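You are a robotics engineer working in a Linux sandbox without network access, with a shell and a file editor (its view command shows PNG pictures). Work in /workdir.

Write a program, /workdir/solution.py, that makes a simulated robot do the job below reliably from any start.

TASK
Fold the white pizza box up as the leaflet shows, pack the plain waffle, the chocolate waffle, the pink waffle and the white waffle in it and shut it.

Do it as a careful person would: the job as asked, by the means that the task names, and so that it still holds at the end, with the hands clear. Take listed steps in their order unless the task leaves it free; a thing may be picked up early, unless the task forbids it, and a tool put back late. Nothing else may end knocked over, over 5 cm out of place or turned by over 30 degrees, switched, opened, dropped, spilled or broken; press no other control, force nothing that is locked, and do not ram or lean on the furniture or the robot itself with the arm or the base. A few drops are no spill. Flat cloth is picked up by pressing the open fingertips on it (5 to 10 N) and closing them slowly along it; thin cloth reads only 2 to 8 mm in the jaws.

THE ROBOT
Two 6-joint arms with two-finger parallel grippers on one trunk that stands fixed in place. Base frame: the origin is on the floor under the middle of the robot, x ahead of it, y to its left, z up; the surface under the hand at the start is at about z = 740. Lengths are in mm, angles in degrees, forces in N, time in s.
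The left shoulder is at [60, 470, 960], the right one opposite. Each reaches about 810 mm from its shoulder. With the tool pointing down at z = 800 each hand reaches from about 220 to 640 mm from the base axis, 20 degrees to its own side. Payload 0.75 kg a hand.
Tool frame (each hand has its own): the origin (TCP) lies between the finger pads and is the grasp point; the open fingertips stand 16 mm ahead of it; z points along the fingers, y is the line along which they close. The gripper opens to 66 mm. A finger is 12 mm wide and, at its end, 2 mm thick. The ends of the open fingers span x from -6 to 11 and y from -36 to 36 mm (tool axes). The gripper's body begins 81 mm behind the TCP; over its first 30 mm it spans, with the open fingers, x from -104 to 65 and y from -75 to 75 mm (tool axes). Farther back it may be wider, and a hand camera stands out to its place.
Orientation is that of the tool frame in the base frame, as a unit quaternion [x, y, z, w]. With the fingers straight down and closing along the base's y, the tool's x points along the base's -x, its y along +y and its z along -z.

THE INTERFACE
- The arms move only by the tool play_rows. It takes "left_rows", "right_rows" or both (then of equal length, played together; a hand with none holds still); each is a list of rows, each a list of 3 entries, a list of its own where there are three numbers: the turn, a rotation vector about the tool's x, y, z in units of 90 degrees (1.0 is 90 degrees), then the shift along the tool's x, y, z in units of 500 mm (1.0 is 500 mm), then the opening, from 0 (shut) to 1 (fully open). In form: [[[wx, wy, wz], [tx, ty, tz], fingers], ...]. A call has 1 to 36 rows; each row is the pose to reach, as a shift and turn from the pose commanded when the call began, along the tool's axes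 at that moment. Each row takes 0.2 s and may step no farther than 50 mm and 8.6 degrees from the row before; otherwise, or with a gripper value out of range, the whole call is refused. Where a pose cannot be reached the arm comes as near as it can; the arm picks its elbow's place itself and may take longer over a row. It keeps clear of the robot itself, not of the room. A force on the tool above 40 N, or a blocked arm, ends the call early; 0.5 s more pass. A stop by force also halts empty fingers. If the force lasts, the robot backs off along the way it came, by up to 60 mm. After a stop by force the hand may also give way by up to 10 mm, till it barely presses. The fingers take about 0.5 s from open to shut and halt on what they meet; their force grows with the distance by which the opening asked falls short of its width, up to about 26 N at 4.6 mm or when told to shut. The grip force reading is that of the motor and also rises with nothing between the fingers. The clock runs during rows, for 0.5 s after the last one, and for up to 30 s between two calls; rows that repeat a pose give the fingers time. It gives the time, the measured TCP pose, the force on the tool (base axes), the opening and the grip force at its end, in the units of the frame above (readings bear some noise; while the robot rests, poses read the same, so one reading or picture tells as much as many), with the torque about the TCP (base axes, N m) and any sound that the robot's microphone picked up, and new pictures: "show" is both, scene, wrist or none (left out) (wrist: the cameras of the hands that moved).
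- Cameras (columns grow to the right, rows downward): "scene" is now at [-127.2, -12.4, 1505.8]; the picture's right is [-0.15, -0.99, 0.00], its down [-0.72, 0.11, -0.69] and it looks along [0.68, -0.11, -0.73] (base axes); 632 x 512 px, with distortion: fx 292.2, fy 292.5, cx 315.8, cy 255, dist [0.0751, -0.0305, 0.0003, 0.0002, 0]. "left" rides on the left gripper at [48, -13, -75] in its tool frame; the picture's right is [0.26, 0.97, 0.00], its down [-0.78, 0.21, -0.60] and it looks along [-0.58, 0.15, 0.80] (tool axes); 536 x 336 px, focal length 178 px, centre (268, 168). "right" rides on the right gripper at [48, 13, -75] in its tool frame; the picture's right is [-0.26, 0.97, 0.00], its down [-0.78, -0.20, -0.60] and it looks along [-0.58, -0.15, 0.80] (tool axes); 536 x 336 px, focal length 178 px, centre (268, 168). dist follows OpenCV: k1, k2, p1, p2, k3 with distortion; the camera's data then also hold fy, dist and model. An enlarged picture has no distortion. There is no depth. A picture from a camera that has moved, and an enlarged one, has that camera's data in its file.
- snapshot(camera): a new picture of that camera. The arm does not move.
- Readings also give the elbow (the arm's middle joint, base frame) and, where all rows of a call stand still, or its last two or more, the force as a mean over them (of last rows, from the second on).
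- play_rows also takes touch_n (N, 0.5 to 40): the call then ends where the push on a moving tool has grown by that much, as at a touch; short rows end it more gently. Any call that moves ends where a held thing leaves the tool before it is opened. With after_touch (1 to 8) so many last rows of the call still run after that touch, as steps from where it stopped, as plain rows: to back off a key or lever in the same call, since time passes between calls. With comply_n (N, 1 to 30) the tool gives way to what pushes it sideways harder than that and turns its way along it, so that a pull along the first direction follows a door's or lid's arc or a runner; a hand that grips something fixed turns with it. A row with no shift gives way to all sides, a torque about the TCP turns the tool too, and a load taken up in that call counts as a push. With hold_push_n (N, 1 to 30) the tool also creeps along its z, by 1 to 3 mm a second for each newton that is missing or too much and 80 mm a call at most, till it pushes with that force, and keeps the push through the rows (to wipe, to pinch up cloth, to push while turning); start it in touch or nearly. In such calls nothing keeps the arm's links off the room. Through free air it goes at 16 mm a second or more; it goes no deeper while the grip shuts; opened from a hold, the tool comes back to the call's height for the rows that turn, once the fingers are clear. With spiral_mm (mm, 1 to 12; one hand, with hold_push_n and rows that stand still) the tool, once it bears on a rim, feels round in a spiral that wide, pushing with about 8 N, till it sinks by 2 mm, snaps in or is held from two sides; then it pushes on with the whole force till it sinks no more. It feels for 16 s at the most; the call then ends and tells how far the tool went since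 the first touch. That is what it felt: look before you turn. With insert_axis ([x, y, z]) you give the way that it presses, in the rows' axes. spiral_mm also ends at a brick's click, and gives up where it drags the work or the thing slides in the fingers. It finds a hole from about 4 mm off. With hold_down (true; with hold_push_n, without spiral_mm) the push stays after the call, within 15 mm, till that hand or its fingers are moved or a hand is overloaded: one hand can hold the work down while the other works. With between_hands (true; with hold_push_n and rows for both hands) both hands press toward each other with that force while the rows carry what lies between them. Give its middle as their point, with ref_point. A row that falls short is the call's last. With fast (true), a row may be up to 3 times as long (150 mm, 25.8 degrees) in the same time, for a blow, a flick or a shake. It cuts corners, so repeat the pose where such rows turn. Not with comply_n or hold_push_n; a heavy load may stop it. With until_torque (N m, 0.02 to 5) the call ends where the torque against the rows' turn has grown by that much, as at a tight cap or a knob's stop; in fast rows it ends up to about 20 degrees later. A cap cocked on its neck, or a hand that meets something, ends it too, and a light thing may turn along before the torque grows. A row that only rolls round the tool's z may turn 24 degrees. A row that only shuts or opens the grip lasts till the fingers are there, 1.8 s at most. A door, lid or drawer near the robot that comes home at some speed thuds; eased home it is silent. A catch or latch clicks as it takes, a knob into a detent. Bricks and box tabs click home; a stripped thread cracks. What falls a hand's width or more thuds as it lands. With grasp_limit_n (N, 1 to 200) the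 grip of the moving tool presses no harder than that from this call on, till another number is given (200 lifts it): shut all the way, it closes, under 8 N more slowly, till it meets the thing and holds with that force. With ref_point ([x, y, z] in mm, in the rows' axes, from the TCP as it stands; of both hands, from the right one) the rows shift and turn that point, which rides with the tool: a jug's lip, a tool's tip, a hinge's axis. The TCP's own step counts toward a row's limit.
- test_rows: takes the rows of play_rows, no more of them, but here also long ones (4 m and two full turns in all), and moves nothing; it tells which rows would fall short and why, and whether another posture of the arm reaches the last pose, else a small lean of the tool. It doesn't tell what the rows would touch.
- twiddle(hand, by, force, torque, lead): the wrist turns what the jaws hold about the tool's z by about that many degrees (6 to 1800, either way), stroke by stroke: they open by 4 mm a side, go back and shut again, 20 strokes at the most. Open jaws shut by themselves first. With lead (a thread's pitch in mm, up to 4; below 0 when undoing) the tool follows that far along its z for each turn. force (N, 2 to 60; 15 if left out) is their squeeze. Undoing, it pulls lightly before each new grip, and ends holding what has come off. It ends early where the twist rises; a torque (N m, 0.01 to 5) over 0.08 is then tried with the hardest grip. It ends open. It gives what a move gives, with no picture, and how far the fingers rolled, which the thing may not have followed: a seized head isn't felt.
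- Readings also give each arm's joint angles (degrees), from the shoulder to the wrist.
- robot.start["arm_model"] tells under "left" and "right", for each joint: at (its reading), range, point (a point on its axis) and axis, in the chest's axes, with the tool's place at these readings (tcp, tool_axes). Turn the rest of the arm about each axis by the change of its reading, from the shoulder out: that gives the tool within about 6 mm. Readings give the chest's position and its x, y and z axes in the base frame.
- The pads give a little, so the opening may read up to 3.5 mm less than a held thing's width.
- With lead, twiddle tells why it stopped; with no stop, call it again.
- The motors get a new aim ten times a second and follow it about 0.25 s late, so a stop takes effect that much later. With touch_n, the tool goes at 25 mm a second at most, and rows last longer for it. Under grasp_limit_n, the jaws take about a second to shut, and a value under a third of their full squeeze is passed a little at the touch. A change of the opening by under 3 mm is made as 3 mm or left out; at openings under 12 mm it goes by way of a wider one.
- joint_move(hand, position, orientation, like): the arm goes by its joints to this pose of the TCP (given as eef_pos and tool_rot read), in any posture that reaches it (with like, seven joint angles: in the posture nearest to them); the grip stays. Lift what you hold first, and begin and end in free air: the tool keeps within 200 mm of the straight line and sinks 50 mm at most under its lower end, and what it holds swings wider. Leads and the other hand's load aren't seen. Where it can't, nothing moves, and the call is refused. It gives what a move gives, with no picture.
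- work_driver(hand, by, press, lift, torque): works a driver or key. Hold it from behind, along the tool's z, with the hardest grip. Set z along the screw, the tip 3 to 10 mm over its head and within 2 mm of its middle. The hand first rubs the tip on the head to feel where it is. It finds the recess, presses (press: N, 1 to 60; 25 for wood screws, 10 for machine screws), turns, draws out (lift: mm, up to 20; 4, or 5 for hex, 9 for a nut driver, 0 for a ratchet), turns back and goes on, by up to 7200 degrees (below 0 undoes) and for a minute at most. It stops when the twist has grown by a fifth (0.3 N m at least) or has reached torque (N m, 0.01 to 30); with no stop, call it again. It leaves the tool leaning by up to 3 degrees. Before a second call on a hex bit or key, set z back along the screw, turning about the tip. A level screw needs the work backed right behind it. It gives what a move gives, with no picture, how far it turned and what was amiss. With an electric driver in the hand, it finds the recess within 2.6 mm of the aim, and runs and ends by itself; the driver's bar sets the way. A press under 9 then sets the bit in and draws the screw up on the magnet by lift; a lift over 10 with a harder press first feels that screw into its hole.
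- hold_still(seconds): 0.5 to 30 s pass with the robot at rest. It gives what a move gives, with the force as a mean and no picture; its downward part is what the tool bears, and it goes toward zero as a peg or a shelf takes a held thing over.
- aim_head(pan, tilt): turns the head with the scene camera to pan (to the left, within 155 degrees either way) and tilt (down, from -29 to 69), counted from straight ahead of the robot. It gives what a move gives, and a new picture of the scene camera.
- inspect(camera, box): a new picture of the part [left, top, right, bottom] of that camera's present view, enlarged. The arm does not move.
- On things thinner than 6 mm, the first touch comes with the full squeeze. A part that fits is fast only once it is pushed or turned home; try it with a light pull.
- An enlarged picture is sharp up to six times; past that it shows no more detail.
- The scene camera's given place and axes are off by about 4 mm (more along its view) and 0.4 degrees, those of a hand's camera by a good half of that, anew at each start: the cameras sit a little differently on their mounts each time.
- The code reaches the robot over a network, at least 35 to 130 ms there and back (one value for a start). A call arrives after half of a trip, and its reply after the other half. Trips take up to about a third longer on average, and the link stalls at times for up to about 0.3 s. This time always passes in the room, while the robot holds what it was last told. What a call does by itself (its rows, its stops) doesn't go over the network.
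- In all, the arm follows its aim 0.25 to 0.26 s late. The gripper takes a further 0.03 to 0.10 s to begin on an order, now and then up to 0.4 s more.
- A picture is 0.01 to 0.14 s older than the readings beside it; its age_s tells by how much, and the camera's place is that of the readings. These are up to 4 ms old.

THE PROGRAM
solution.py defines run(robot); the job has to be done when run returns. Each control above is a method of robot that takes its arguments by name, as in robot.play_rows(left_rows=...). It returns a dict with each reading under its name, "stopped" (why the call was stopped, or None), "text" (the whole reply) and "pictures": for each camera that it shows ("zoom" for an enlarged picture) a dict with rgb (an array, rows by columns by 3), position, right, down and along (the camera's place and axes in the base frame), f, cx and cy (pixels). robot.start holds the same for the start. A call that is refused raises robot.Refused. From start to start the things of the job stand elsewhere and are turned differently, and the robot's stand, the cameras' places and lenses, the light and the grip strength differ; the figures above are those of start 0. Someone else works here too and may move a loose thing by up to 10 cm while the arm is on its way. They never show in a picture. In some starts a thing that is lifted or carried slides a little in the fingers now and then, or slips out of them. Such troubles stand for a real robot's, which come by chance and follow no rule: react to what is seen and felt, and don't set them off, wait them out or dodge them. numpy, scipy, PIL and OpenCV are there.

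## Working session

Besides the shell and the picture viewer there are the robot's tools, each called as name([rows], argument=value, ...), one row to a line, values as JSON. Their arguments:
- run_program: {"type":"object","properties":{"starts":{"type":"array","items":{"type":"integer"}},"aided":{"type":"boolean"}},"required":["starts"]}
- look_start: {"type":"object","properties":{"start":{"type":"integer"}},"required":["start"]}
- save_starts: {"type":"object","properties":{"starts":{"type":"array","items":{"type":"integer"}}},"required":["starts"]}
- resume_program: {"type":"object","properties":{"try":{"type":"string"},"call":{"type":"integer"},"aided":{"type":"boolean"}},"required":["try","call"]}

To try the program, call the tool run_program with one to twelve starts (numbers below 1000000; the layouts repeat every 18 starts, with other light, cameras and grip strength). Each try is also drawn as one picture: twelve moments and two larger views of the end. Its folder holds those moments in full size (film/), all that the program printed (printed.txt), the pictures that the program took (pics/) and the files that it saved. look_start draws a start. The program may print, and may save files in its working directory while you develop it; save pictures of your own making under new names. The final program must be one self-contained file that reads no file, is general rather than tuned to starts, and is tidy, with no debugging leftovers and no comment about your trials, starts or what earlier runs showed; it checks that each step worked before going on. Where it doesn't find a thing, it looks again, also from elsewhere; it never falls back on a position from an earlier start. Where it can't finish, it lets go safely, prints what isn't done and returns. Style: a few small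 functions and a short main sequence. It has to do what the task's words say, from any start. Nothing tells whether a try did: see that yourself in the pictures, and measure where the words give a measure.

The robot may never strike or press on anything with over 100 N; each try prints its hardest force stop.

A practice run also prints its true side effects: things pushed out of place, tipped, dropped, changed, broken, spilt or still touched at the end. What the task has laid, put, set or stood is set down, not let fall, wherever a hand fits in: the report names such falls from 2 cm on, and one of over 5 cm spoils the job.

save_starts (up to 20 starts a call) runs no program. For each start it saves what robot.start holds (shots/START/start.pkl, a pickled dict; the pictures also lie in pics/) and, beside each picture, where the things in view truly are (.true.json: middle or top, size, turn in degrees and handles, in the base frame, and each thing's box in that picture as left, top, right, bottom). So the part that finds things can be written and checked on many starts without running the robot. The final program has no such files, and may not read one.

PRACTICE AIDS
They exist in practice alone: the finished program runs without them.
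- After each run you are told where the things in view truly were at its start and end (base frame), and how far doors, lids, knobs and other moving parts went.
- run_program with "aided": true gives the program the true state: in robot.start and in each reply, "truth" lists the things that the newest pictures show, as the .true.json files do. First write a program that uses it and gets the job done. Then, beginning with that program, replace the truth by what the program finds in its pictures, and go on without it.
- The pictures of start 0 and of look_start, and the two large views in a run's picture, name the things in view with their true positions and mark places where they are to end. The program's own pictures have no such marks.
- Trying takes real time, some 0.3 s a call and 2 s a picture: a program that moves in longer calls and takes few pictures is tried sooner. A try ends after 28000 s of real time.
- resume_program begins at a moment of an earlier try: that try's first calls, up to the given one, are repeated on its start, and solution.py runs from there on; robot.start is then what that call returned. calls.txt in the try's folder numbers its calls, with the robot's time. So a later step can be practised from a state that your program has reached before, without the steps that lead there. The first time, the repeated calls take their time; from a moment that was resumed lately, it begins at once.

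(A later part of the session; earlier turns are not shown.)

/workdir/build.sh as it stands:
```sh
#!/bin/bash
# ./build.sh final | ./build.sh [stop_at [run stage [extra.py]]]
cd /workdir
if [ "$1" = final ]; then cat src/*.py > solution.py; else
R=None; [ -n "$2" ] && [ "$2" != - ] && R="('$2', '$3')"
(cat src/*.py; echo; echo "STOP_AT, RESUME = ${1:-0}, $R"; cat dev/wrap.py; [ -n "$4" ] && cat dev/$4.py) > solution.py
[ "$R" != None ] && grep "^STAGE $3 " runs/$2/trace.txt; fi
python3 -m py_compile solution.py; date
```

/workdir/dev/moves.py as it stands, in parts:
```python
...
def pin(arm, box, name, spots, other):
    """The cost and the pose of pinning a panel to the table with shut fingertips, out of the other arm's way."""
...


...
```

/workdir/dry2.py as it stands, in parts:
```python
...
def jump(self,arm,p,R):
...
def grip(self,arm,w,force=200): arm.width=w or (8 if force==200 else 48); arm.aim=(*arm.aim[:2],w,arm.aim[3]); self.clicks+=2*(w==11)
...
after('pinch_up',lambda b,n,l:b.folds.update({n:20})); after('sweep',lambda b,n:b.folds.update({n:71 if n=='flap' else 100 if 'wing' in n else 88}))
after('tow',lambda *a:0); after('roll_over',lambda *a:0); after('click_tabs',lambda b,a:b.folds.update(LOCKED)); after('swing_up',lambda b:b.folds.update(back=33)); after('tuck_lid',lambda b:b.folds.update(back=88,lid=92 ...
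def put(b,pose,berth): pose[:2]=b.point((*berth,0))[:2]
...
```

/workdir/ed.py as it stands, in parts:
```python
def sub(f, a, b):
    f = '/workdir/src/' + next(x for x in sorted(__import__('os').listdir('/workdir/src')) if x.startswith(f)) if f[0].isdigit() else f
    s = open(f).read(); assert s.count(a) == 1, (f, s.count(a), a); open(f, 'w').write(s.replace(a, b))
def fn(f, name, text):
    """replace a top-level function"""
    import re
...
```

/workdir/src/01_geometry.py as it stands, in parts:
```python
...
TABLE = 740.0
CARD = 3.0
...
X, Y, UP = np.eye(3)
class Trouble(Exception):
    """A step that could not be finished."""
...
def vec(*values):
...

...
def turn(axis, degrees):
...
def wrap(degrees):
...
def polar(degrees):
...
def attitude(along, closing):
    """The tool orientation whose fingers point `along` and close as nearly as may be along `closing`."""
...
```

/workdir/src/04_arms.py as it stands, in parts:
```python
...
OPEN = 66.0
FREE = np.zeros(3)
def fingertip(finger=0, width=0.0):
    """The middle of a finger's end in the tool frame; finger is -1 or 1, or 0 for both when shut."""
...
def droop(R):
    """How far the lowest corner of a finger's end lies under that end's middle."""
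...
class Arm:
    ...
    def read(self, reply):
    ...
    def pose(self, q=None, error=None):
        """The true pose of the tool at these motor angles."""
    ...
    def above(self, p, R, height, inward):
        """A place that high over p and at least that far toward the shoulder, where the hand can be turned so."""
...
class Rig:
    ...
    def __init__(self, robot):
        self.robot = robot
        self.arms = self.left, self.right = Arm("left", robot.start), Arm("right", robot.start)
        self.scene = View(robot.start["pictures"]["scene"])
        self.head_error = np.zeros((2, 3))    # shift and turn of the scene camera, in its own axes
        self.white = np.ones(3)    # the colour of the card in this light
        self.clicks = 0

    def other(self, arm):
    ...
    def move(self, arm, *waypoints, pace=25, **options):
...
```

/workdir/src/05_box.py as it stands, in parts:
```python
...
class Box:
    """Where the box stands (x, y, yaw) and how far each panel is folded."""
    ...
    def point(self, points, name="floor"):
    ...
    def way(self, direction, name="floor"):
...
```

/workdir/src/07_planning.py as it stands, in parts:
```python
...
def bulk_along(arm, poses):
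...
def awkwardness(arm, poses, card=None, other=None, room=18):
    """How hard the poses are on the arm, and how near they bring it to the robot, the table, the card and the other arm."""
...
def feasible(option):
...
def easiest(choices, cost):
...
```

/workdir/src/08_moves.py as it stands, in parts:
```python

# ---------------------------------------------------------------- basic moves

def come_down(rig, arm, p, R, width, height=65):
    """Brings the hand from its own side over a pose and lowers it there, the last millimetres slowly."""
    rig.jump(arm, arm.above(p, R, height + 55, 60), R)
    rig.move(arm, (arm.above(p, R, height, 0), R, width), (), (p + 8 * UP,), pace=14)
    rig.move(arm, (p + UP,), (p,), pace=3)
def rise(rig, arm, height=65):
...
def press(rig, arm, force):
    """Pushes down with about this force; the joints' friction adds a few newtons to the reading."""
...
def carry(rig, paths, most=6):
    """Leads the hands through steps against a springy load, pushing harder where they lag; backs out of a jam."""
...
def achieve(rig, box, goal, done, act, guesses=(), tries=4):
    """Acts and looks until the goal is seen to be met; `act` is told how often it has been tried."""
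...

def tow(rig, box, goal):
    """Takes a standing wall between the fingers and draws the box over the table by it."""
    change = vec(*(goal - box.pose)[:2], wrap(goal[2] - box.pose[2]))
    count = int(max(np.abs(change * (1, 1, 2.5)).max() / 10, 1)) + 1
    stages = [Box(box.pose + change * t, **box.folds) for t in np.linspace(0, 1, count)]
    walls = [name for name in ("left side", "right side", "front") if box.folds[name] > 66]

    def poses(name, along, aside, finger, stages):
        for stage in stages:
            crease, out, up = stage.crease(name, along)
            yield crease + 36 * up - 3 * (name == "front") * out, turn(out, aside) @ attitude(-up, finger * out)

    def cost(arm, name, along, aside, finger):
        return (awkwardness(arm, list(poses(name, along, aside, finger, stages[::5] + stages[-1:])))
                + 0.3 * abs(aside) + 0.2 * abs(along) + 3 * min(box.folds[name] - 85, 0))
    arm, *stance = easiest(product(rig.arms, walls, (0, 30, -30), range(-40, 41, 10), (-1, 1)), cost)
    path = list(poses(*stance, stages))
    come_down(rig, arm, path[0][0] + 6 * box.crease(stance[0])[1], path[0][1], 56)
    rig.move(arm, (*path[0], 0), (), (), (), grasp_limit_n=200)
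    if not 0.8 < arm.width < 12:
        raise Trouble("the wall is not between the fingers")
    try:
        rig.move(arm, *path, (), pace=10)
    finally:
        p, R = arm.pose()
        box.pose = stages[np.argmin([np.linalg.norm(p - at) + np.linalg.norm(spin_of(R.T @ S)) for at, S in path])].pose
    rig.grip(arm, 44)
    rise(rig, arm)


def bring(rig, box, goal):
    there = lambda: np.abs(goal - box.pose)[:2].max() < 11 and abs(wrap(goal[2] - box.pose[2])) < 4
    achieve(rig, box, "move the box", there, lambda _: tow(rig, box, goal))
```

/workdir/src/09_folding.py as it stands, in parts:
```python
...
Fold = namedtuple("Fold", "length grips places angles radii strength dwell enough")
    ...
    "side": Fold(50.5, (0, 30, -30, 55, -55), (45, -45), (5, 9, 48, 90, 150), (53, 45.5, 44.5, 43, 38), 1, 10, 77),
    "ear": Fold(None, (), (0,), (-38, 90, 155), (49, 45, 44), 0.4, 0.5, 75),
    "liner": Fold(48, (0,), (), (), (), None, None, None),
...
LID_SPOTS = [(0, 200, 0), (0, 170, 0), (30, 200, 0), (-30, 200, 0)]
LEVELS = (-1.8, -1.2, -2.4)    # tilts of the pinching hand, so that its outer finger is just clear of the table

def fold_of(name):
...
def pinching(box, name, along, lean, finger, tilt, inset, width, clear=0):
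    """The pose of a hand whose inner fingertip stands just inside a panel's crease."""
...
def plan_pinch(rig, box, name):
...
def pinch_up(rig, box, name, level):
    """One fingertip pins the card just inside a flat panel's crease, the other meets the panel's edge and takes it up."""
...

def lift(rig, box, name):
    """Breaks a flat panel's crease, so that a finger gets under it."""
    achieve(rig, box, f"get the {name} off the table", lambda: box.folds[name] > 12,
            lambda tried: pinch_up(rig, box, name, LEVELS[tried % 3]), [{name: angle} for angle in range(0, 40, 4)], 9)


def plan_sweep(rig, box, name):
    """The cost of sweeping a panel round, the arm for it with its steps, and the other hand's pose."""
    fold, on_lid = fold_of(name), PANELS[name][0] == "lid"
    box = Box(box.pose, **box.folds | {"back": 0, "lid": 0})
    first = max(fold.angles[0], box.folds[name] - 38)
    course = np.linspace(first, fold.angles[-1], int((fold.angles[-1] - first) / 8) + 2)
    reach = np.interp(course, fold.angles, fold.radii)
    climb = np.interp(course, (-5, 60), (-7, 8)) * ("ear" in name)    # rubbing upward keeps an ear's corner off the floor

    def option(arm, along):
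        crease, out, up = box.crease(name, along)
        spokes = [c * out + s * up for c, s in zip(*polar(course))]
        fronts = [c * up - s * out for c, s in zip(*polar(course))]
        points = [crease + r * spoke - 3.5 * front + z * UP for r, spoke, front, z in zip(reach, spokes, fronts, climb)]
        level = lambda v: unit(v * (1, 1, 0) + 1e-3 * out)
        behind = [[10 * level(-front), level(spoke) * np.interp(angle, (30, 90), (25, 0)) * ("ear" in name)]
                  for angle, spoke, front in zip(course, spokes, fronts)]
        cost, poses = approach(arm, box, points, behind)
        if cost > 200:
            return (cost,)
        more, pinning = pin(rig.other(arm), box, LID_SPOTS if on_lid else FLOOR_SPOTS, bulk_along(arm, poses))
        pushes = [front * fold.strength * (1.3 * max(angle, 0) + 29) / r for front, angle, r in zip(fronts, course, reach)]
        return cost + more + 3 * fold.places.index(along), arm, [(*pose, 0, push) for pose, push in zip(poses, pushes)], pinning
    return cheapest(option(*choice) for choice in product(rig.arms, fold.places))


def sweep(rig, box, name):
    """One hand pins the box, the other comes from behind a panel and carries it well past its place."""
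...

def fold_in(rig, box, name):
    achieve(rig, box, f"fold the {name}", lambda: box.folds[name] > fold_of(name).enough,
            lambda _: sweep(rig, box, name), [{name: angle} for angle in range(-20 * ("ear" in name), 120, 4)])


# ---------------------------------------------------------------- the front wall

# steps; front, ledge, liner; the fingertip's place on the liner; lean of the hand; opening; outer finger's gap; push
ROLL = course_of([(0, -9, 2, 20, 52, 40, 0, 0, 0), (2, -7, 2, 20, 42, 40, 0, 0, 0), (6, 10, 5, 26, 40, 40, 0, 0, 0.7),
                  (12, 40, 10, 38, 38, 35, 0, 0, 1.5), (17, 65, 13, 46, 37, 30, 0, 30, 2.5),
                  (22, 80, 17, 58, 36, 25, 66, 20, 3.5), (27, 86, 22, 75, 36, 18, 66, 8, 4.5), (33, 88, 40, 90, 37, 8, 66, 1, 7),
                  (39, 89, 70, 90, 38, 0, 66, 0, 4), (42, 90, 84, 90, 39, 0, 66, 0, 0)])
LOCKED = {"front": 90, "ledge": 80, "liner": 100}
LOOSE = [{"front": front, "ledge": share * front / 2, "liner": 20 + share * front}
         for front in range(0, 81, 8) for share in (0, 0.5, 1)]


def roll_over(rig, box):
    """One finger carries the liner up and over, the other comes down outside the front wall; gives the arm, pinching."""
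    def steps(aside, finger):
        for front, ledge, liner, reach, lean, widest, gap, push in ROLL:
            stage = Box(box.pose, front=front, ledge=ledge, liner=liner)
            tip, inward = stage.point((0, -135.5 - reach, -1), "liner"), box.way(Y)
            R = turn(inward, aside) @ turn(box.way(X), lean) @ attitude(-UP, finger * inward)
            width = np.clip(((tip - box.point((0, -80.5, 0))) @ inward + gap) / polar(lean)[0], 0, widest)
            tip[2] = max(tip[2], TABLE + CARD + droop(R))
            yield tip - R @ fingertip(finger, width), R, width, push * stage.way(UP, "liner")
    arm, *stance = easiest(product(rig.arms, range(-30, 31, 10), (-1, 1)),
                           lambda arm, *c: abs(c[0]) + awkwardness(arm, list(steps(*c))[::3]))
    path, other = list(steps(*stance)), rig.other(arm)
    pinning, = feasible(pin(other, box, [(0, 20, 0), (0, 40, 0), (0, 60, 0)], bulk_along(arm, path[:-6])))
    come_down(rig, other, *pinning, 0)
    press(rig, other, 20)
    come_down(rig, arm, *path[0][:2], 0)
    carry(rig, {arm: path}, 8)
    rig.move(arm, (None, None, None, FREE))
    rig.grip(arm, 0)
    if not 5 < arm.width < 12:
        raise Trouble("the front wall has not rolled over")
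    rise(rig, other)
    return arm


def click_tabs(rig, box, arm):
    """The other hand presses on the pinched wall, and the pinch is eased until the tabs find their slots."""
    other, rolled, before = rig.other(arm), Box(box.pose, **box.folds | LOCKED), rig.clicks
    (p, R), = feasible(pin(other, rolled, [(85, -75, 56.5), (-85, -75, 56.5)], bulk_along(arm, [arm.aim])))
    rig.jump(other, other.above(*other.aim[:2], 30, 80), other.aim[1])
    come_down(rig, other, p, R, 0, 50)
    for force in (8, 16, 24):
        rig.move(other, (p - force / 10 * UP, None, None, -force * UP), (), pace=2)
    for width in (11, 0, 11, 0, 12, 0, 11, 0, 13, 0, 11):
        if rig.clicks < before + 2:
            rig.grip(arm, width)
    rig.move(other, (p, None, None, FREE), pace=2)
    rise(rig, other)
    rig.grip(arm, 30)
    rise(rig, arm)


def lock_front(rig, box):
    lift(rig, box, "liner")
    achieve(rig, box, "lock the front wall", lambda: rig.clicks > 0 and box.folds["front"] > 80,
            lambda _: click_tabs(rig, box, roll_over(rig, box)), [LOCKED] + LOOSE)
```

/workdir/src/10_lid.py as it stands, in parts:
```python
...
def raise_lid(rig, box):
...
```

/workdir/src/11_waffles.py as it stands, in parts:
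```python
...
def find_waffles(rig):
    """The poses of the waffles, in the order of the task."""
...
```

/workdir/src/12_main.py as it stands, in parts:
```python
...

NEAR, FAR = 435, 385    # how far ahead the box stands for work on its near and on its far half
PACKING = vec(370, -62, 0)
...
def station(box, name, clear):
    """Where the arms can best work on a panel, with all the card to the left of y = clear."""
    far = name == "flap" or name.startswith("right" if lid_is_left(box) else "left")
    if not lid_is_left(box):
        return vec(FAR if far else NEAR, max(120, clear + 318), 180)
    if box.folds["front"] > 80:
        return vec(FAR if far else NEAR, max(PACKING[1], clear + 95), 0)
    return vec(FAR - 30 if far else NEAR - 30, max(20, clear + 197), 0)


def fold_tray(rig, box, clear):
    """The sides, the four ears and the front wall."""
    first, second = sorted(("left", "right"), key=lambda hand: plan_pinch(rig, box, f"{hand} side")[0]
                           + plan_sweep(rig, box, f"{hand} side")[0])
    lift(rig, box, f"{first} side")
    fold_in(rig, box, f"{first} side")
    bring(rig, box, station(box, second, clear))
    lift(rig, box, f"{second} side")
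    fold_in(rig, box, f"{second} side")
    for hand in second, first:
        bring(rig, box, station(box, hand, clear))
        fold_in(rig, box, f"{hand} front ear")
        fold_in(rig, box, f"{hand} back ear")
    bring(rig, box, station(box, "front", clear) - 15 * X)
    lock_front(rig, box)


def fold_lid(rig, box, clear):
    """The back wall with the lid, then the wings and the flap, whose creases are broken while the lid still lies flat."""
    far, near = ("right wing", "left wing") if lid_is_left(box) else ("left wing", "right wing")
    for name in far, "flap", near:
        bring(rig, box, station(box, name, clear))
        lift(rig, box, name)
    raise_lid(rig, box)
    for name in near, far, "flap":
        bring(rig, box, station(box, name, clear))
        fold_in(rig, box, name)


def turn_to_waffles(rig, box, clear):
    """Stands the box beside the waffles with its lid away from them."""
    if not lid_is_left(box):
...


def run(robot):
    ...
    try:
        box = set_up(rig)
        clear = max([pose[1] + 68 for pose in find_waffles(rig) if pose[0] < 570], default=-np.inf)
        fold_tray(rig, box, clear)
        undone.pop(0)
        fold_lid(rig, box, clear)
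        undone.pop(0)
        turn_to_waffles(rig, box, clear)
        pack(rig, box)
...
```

```bash
cd /workdir && cp -r src src_054 && cat > /tmp/e1.py <<'EOF'
import sys; sys.path.insert(0, '/workdir')
from ed import *
# stations move into the moves module; every lift and sweep first brings the box to its station
sub('04', '''        self.clicks = 0
''', '''        self.clear = -np.inf    # the y from which the table is free of waffles
        self.clicks = 0
''')
fn('08', 'bring', '''
def bring(rig, box, goal):
    there = lambda: np.abs(goal - box.pose)[:2].max() < 14 and abs(wrap(goal[2] - box.pose[2])) < 5
    achieve(rig, box, "move the box", lambda: there() or not standing(box), lambda _: tow(rig, box, goal))


def lid_is_left(box):
    return box.way(Y)[1] > 0


def station(rig, box, name):
    """Where the arms can best work on a panel, with all the card clear of the waffles."""
    far = name == "flap" or name.startswith("right" if lid_is_left(box) else "left")
    ahead = FAR if far else NEAR - 15 * (name == "liner")
    if not lid_is_left(box):
        return vec(ahead, max(120, rig.clear + 318), 180)
    if box.folds["front"] > 80:
        return vec(ahead, max(PACKING[1], rig.clear + 95), 0)
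    return vec(ahead - 30, max(20, rig.clear + 197), 0)
''')
sub('08', '''def tow(rig, box, goal):''', '''def standing(box):
    return [name for name in ("left side", "right side", "front") if box.folds[name] > 66]


def tow(rig, box, goal):''')
sub('08', '''    walls = [name for name in ("left side", "right side", "front") if box.folds[name] > 66]
''', '')
sub('08', 'product(rig.arms, walls, ', 'product(rig.arms, standing(box), ')
sub('08', '''# ---------------------------------------------------------------- basic moves
''', '''# ---------------------------------------------------------------- basic moves

NEAR, FAR = 435, 385    # how far ahead the box stands for work on its near and on its far half
PACKING = vec(370, -62, 0)

''')
sub('09', 'LEVELS = (-1.8, -1.2, -2.4)', 'LEVELS = (-2.4, -2.8, -2.1)')
fn('09', 'lift', '''
def lift(rig, box, name):
    """Breaks a flat panel's crease, so that a finger gets under it."""
    def act(tried):
        bring(rig, box, station(rig, box, name))
        pinch_up(rig, box, name, LEVELS[tried % 3])
    achieve(rig, box, f"get the {name} off the table", lambda: box.folds[name] > 12, act,
            [{name: angle} for angle in range(0, 40, 4)], 12)
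''')
fn('09', 'fold_in', '''
def fold_in(rig, box, name):
    def act(_):
        bring(rig, box, station(rig, box, name))
        sweep(rig, box, name)
    achieve(rig, box, f"fold the {name}", lambda: box.folds[name] > fold_of(name).enough, act,
            [{name: angle} for angle in range(-32 * ("ear" in name), 120, 4)])
''')
sub('09', '''"ear": Fold(None, (), (0,), (-38, 90, 155), (49, 45, 44), 0.4, 0.5, 75),''', '''"ear": Fold(None, (), (0,), (-56, -38, 90, 155), (49, 49, 45, 44), 0.4, 0.5, 75),''')
sub('09', '''    first = max(fold.angles[0], box.folds[name] - 38)
''', '''    first = max(fold.angles[0], box.folds[name] - 34)
''')
sub('09', '''                  (22, 80, 17, 58, 36, 25, 66, 20, 3.5), (27, 86, 22, 75, 36, 18, 66, 8, 4.5), (33, 88, 40, 90, 37, 8, 66, 1, 7),
                  (39, 89, 70, 90, 38, 0, 66, 0, 4), (42, 90, 84, 90, 39, 0, 66, 0, 0)])''',
'''                  (22, 80, 17, 58, 36, 25, 66, 20, 3.5), (27, 86, 22, 75, 36, 18, 66, 8, 4.5), (33, 88, 40, 90, 37, 6, 66, 1, 6),
                  (39, 90, 60, 88, 52, 0, 66, 1, 0), (42, 90, 60, 88, 52, 0, 66, 1, 0), (48, 90, 60, 118, 42, 0, 66, 0, 0)])''')
sub('09', '''LOOSE = [{"front": front, "ledge": share * front / 2, "liner": 20 + share * front}
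         for front in range(0, 81, 8) for share in (0, 0.5, 1)]''', '''LOOSE = [{"front": front, "ledge": ledge, "liner": liner}
         for front in range(0, 81, 8) for ledge, liner in ((0, 20), (10, 35), (25, 45), (45, 45), (25, 70), (50, 65))]''')
fn('09', 'roll_over', '''
def roll_over(rig, box):
    """One finger carries the liner up and over, the other comes down outside the front wall; gives the arm, pinching."""
    bent = vec(*(box.folds[name] for name in LOCKED))
    course = ROLL.copy()
    if bent[0] > 15:    # sprung back from an earlier go: the open hand comes from above
        course = course[np.searchsorted(ROLL[:, 0], min(bent[0], 60) - 16):]
        course[:, 1:3] = np.maximum(course[:, 1:3], bent[1:])
        course[:, 5:7] = np.column_stack([[OPEN] * len(course), np.maximum(course[:, 6], 1.3 * (86 - course[:, 0]))])

    def steps(aside, finger):
        for front, ledge, liner, reach, lean, widest, gap, push in course:
            stage = Box(box.pose, front=front, ledge=ledge, liner=liner)
            tip, inward = stage.point((0, -135.5 - reach, -1), "liner"), box.way(Y)
            R = turn(inward, aside) @ turn(box.way(X), lean) @ attitude(-UP, finger * inward)
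            width = np.clip(((tip - box.point((0, -80.5, 0))) @ inward + gap) / polar(lean)[0], 0, widest)
            tip[2] = max(tip[2], TABLE + CARD + droop(R))
            yield tip - R @ fingertip(finger, width), R, width, push * stage.way(UP, "liner")
    arm, *stance = easiest(product(rig.arms, range(-30, 31, 10), (-1, 1)),
                           lambda arm, *c: abs(c[0]) + awkwardness(arm, list(steps(*c))[::3]))
    path, other = list(steps(*stance)), rig.other(arm)
    pinning, = feasible(pin(other, box, [(0, 20, 0), (0, 40, 0), (0, 60, 0)], bulk_along(arm, path[:-12])))
    come_down(rig, other, *pinning, 0)
    press(rig, other, 20)
    come_down(rig, arm, *path[0][:3])
    carry(rig, {arm: path[:-6]}, 8)
    rig.move(arm, *path[-6:], (None, None, 0), (), pace=12, grasp_limit_n=200)
    for _ in range(3):
        if arm.width > 12:    # the tabs drag on the floor
            rig.move(arm, (arm.aim[0] + 3 * UP, None, arm.width + 3), (None, None, 0), (), ())
    if not 5 < arm.width < 12:
        raise Trouble("the front wall has not rolled over")
    rise(rig, other)
    return arm
''')
fn('09', 'click_tabs', '''
def click_tabs(rig, box, arm):
    """The other hand presses on the pinched wall, and the pinch is eased until the tabs find their slots."""
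    other, rolled = rig.other(arm), Box(box.pose, **box.folds | LOCKED)
    (p, R), = feasible(pin(other, rolled, [(85, -75, 56.5), (-85, -75, 56.5)], bulk_along(arm, [arm.aim])))
    rig.jump(other, other.above(*other.aim[:2], 30, 80), other.aim[1])
    come_down(rig, other, p, R, 0, 50)
    for force in (8, 16, 24):
        rig.move(other, (p - force / 10 * UP, None, None, -force * UP), (), pace=2)
    for width in (11, 0, 11, 0, 12, 0, 11, 0, 13, 0, 11):
        if not rig.clicks:
            rig.grip(arm, width)
    rig.move(other, (p, None, None, FREE), pace=2)
    rise(rig, other)
''')
fn('09', 'lock_front', '''
def lock_front(rig, box):
    def act(_):
        bring(rig, box, station(rig, box, "liner"))
        with suppress(Trouble):    # sides that lean out hold the ears up in the liner's way
            achieve(rig, box, "square the sides", lambda: min(box.folds["left side"], box.folds["right side"]) > 82,
                    lambda _: tow(rig, box, box.pose), tries=2)
        rig.clicks = 0
        arm = roll_over(rig, box)
        if not rig.clicks:
            click_tabs(rig, box, arm)
        rig.grip(arm, 30)
        rise(rig, arm)
    lift(rig, box, "liner")
    achieve(rig, box, "lock the front wall", lambda: rig.clicks > 0 and box.folds["front"] > 80, act, [LOCKED] + LOOSE, 5)
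''')
s = open('/workdir/src/12_main.py').read()
a, b = s.index('NEAR, FAR ='), s.index('def fold_tray')
open('/workdir/src/12_main.py', 'w').write(s[:a] + s[b:])
fn('12', 'fold_tray', '''
def fold_tray(rig, box):
    """The sides, the four ears and the front wall."""
    hands = sorted(("left", "right"), key=lambda hand: plan_pinch(rig, box, f"{hand} side")[0]
                   + plan_sweep(rig, box, f"{hand} side")[0])
    for hand in hands:
        lift(rig, box, f"{hand} side")
        fold_in(rig, box, f"{hand} side")
    for hand, end in product(hands[::-1], ("front", "back")):
        fold_in(rig, box, f"{hand} {end} ear")
    lock_front(rig, box)
''')
fn('12', 'fold_lid', '''
def fold_lid(rig, box):
    """The back wall with the lid, then the wings and the flap, whose creases are broken while the lid still lies flat."""
    far, near = ("right wing", "left wing") if lid_is_left(box) else ("left wing", "right wing")
    for name in near, far, "flap":
        lift(rig, box, name)
    raise_lid(rig, box)
    for name in near, far, "flap":
        fold_in(rig, box, name)
''')
sub('12', 'def turn_to_waffles(rig, box, clear):', 'def turn_to_waffles(rig, box):')
sub('12', 'max(PACKING[1], clear + 95)', 'max(PACKING[1], rig.clear + 95)')
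sub('12', '''        clear = max([pose[1] + 68 for pose in find_waffles(rig) if pose[0] < 570], default=-np.inf)
        fold_tray(rig, box, clear)
        undone.pop(0)
        fold_lid(rig, box, clear)
        undone.pop(0)
        turn_to_waffles(rig, box, clear)''', '''        rig.clear = max([pose[1] + 68 for pose in find_waffles(rig) if pose[0] < 570], default=-np.inf)
        fold_tray(rig, box)
        undone.pop(0)
        fold_lid(rig, box)
        undone.pop(0)
        turn_to_waffles(rig, box)''')
EOF
python3 /tmp/e1.py && head -8 src/12_main.py && cat dry2.py
```

```text
# ---------------------------------------------------------------- the job

def fold_tray(rig, box):
    """The sides, the four ears and the front wall."""
    hands = sorted(("left", "right"), key=lambda hand: plan_pinch(rig, box, f"{hand} side")[0]
                   + plan_sweep(rig, box, f"{hand} side")[0])
# planning dry run of src/: python3 dry2.py layout...
import pickle,sys,os,time,glob,json
G={'__name__':'x'}; exec(''.join(open(f).read() for f in sorted(glob.glob('/workdir/src/*.py'))),G); globals().update({k:v for k,v in G.items() if k!='__name__'})
np.set_printoptions(precision=0,suppress=True,linewidth=200)
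def land(arm,step):
    q=arm.joints(*step[:2],arm.q)
    if q is None: raise Trouble(f'dry: {arm.name} cannot reach {step[0].round()}')
    arm.q,arm.aim,arm.width,arm.force=q,step,(step[2] if step[2] else 8),-np.array(step[3])+[0,0,4]
def jump(self,arm,p,R):
    if arm.joints(p,R) is None: raise Trouble(f'dry jump: {arm.name} cannot reach {p.round()}')
    arm.q=arm.joints(p,R); land(arm,(p,R,arm.aim[2],FREE))
    if arm.q[4]<8: print('!!jump',arm.q.round(),end=' ')
def play(self,paths,**k):
    for arm,path in paths.items():
        for s in path:
            q=arm.q; land(arm,s)
            if abs(arm.q-q).max()>30 or arm.q[4]<8: print('!!wrist',sys._getframe(2).f_code.co_name,arm.name,s[0].round(),arm.q.round(),end=' '); break
def grip(self,arm,w,force=200): arm.width=w or (8 if force==200 else 48); arm.aim=(*arm.aim[:2],w,arm.aim[3]); self.clicks+=2*(w==11)
Rig.jump,Rig.play,Rig.grip=jump,play,grip
Rig.call=lambda s,*a,**k:{}
G['look']=lambda rig,*a,**k:park(rig)
def feas(o):
    print(f"{round(min(o[0],999))}{''.join(c.name[0].upper() for c in o[1:] if isinstance(c,Arm))}",end=' ',flush=True); return feasible(o)
G['feasible']=feas
def after(name,result):
    f=G[name]
    def w(rig,box,*a):
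        print(f"| {name[:3]} {''.join(w[0] for w in a[0].split()) if a and isinstance(a[0],str) else a[0] if name=='tow' else ''}",end=' '); r=f(rig,box,*a); result(box,*a); return r
    G[name]=w
after('pinch_up',lambda b,n,l:b.folds.update({n:20})); after('sweep',lambda b,n:b.folds.update({n:71 if n=='flap' else 100 if 'wing' in n else 88}))
after('tow',lambda *a:0); after('roll_over',lambda *a:0); after('click_tabs',lambda b,a:b.folds.update(LOCKED)); after('swing_up',lambda b:b.folds.update(back=33)); after('tuck_lid',lambda b:b.folds.update(back=88,lid=92))
def put(b,pose,berth): pose[:2]=b.point((*berth,0))[:2]
after('pack_one',put)
G['sight_waffle']=lambda rig,arm,pose,tops,least:(pose.copy(),tops[0]); G['find_waffles']=lambda rig:W
def lg(rig): print('TROUBLE',sys.exc_info()[1]); raise SystemExit
G['let_go']=lg
def layout(i):
    T={t['name']:t for c in ('scene','left','right') for t in json.load(open(f'/workdir/shots/{i}/pics/000_{c}.true.json'))['things']}
    b=T['white pizza box']; return vec(*b['centre'][:2],b['yaw']%360),[vec(*T[k+' waffle']['centre'][:2],T[k+' waffle']['yaw']%180) for k in KINDS]
class Rb: start=pickle.load(open('/workdir/shots/16/start.pkl','rb'))
if __name__=='__main__':
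  for i in sys.argv[1:]:
    pose,W=layout(i); G['set_up']=lambda rig:Box(pose); t=time.time(); print('LAYOUT',i,pose)
    try: G['run'](Rb())
    except SystemExit: pass
    print('\n',round(time.time()-t),'s')
```

```bash
cd /workdir && sed -i 's/self.clicks+=2\*(w==11)/self.clicks+=2*(w==11)/; s/arm.q,arm.aim,arm.width,arm.force=q,step,(step\[2\] if step\[2\] else 8)/arm.q,arm.aim,arm.width,arm.force=q,step,(step[2] if step[2] else 8)/' dry2.py && python3 - <<'EOF'
import re
s=open('/workdir/dry2.py').read()
s=s.replace("arm.width=w or (8 if force==200 else 48)","arm.width=w or (8 if force==200 else 48 if force<5 else 55)")
open('/workdir/dry2.py','w').write(s)
EOF
(timeout 550 python3 dry2.py 16 > /tmp/d16.txt 2>&1 &  timeout 550 python3 dry2.py 7 > /tmp/d7.txt 2>&1; wait); cat /tmp/d16.txt /tmp/d7.txt
```

```text
LAYOUT 16 [408. 100. 178.]
| pin rs 11L | swe rs 34L | tow [385. 120. 180.] 0L | pin ls 16L | swe ls 22L | swe lfe 25L | swe lbe 56R | tow [435. 120. 180.] 0L | swe rfe 49L | swe rbe 26R | tow [420. 120. 180.] 0L | pin l 0L | rol  0L 12 | cli  39 | tow [435. 120. 180.] 0L | pin rw 5R | tow [385. 120. 180.] 0L | pin lw 22R | pin f 5R | swi  0 0 | tow [435. 120. 180.] 0L | swe rw 17L | tow [385. 120. 180.] 0L | swe lw 25R | swe f 21R | tow [345. 110. 270.] 0L | tow [345.  70.   0.] 3L | tow [370. -62.   0.] 0R | pac  9 | pac  0 | pac  0 | pac  5 | tuc  0 0 
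 37 s
LAYOUT 7 [455.  11. 344.]
| pin ls 26R | swe ls 14L | tow [355.  20.   0.] 0L | pin rs 33L | swe rs 23L | swe rfe 27R | swe rbe 44L | tow [405.  20.   0.] 0L | swe lfe 48R | swe lbe 51L | tow [390.  20.   0.] 0L | pin l 20R | rol  0R 12 | cli  65 | tow [435. -62.   0.] 0R | pin lw 0L | tow [385. -62.   0.] 0R | pin rw 6L | pin f 0L | swi  0 0 | tow [435. -62.   0.] 0R | swe lw 23R | tow [385. -62.   0.] 0R | swe rw 23L | swe f 21L | tow [370. -62.   0.] 0R | pac  9 | pac  0 | pac  0 | pac  0 | tuc  0 0 
 39 s
```

```bash
cd /workdir && ./build.sh 0
```

```text
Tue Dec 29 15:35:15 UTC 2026
```

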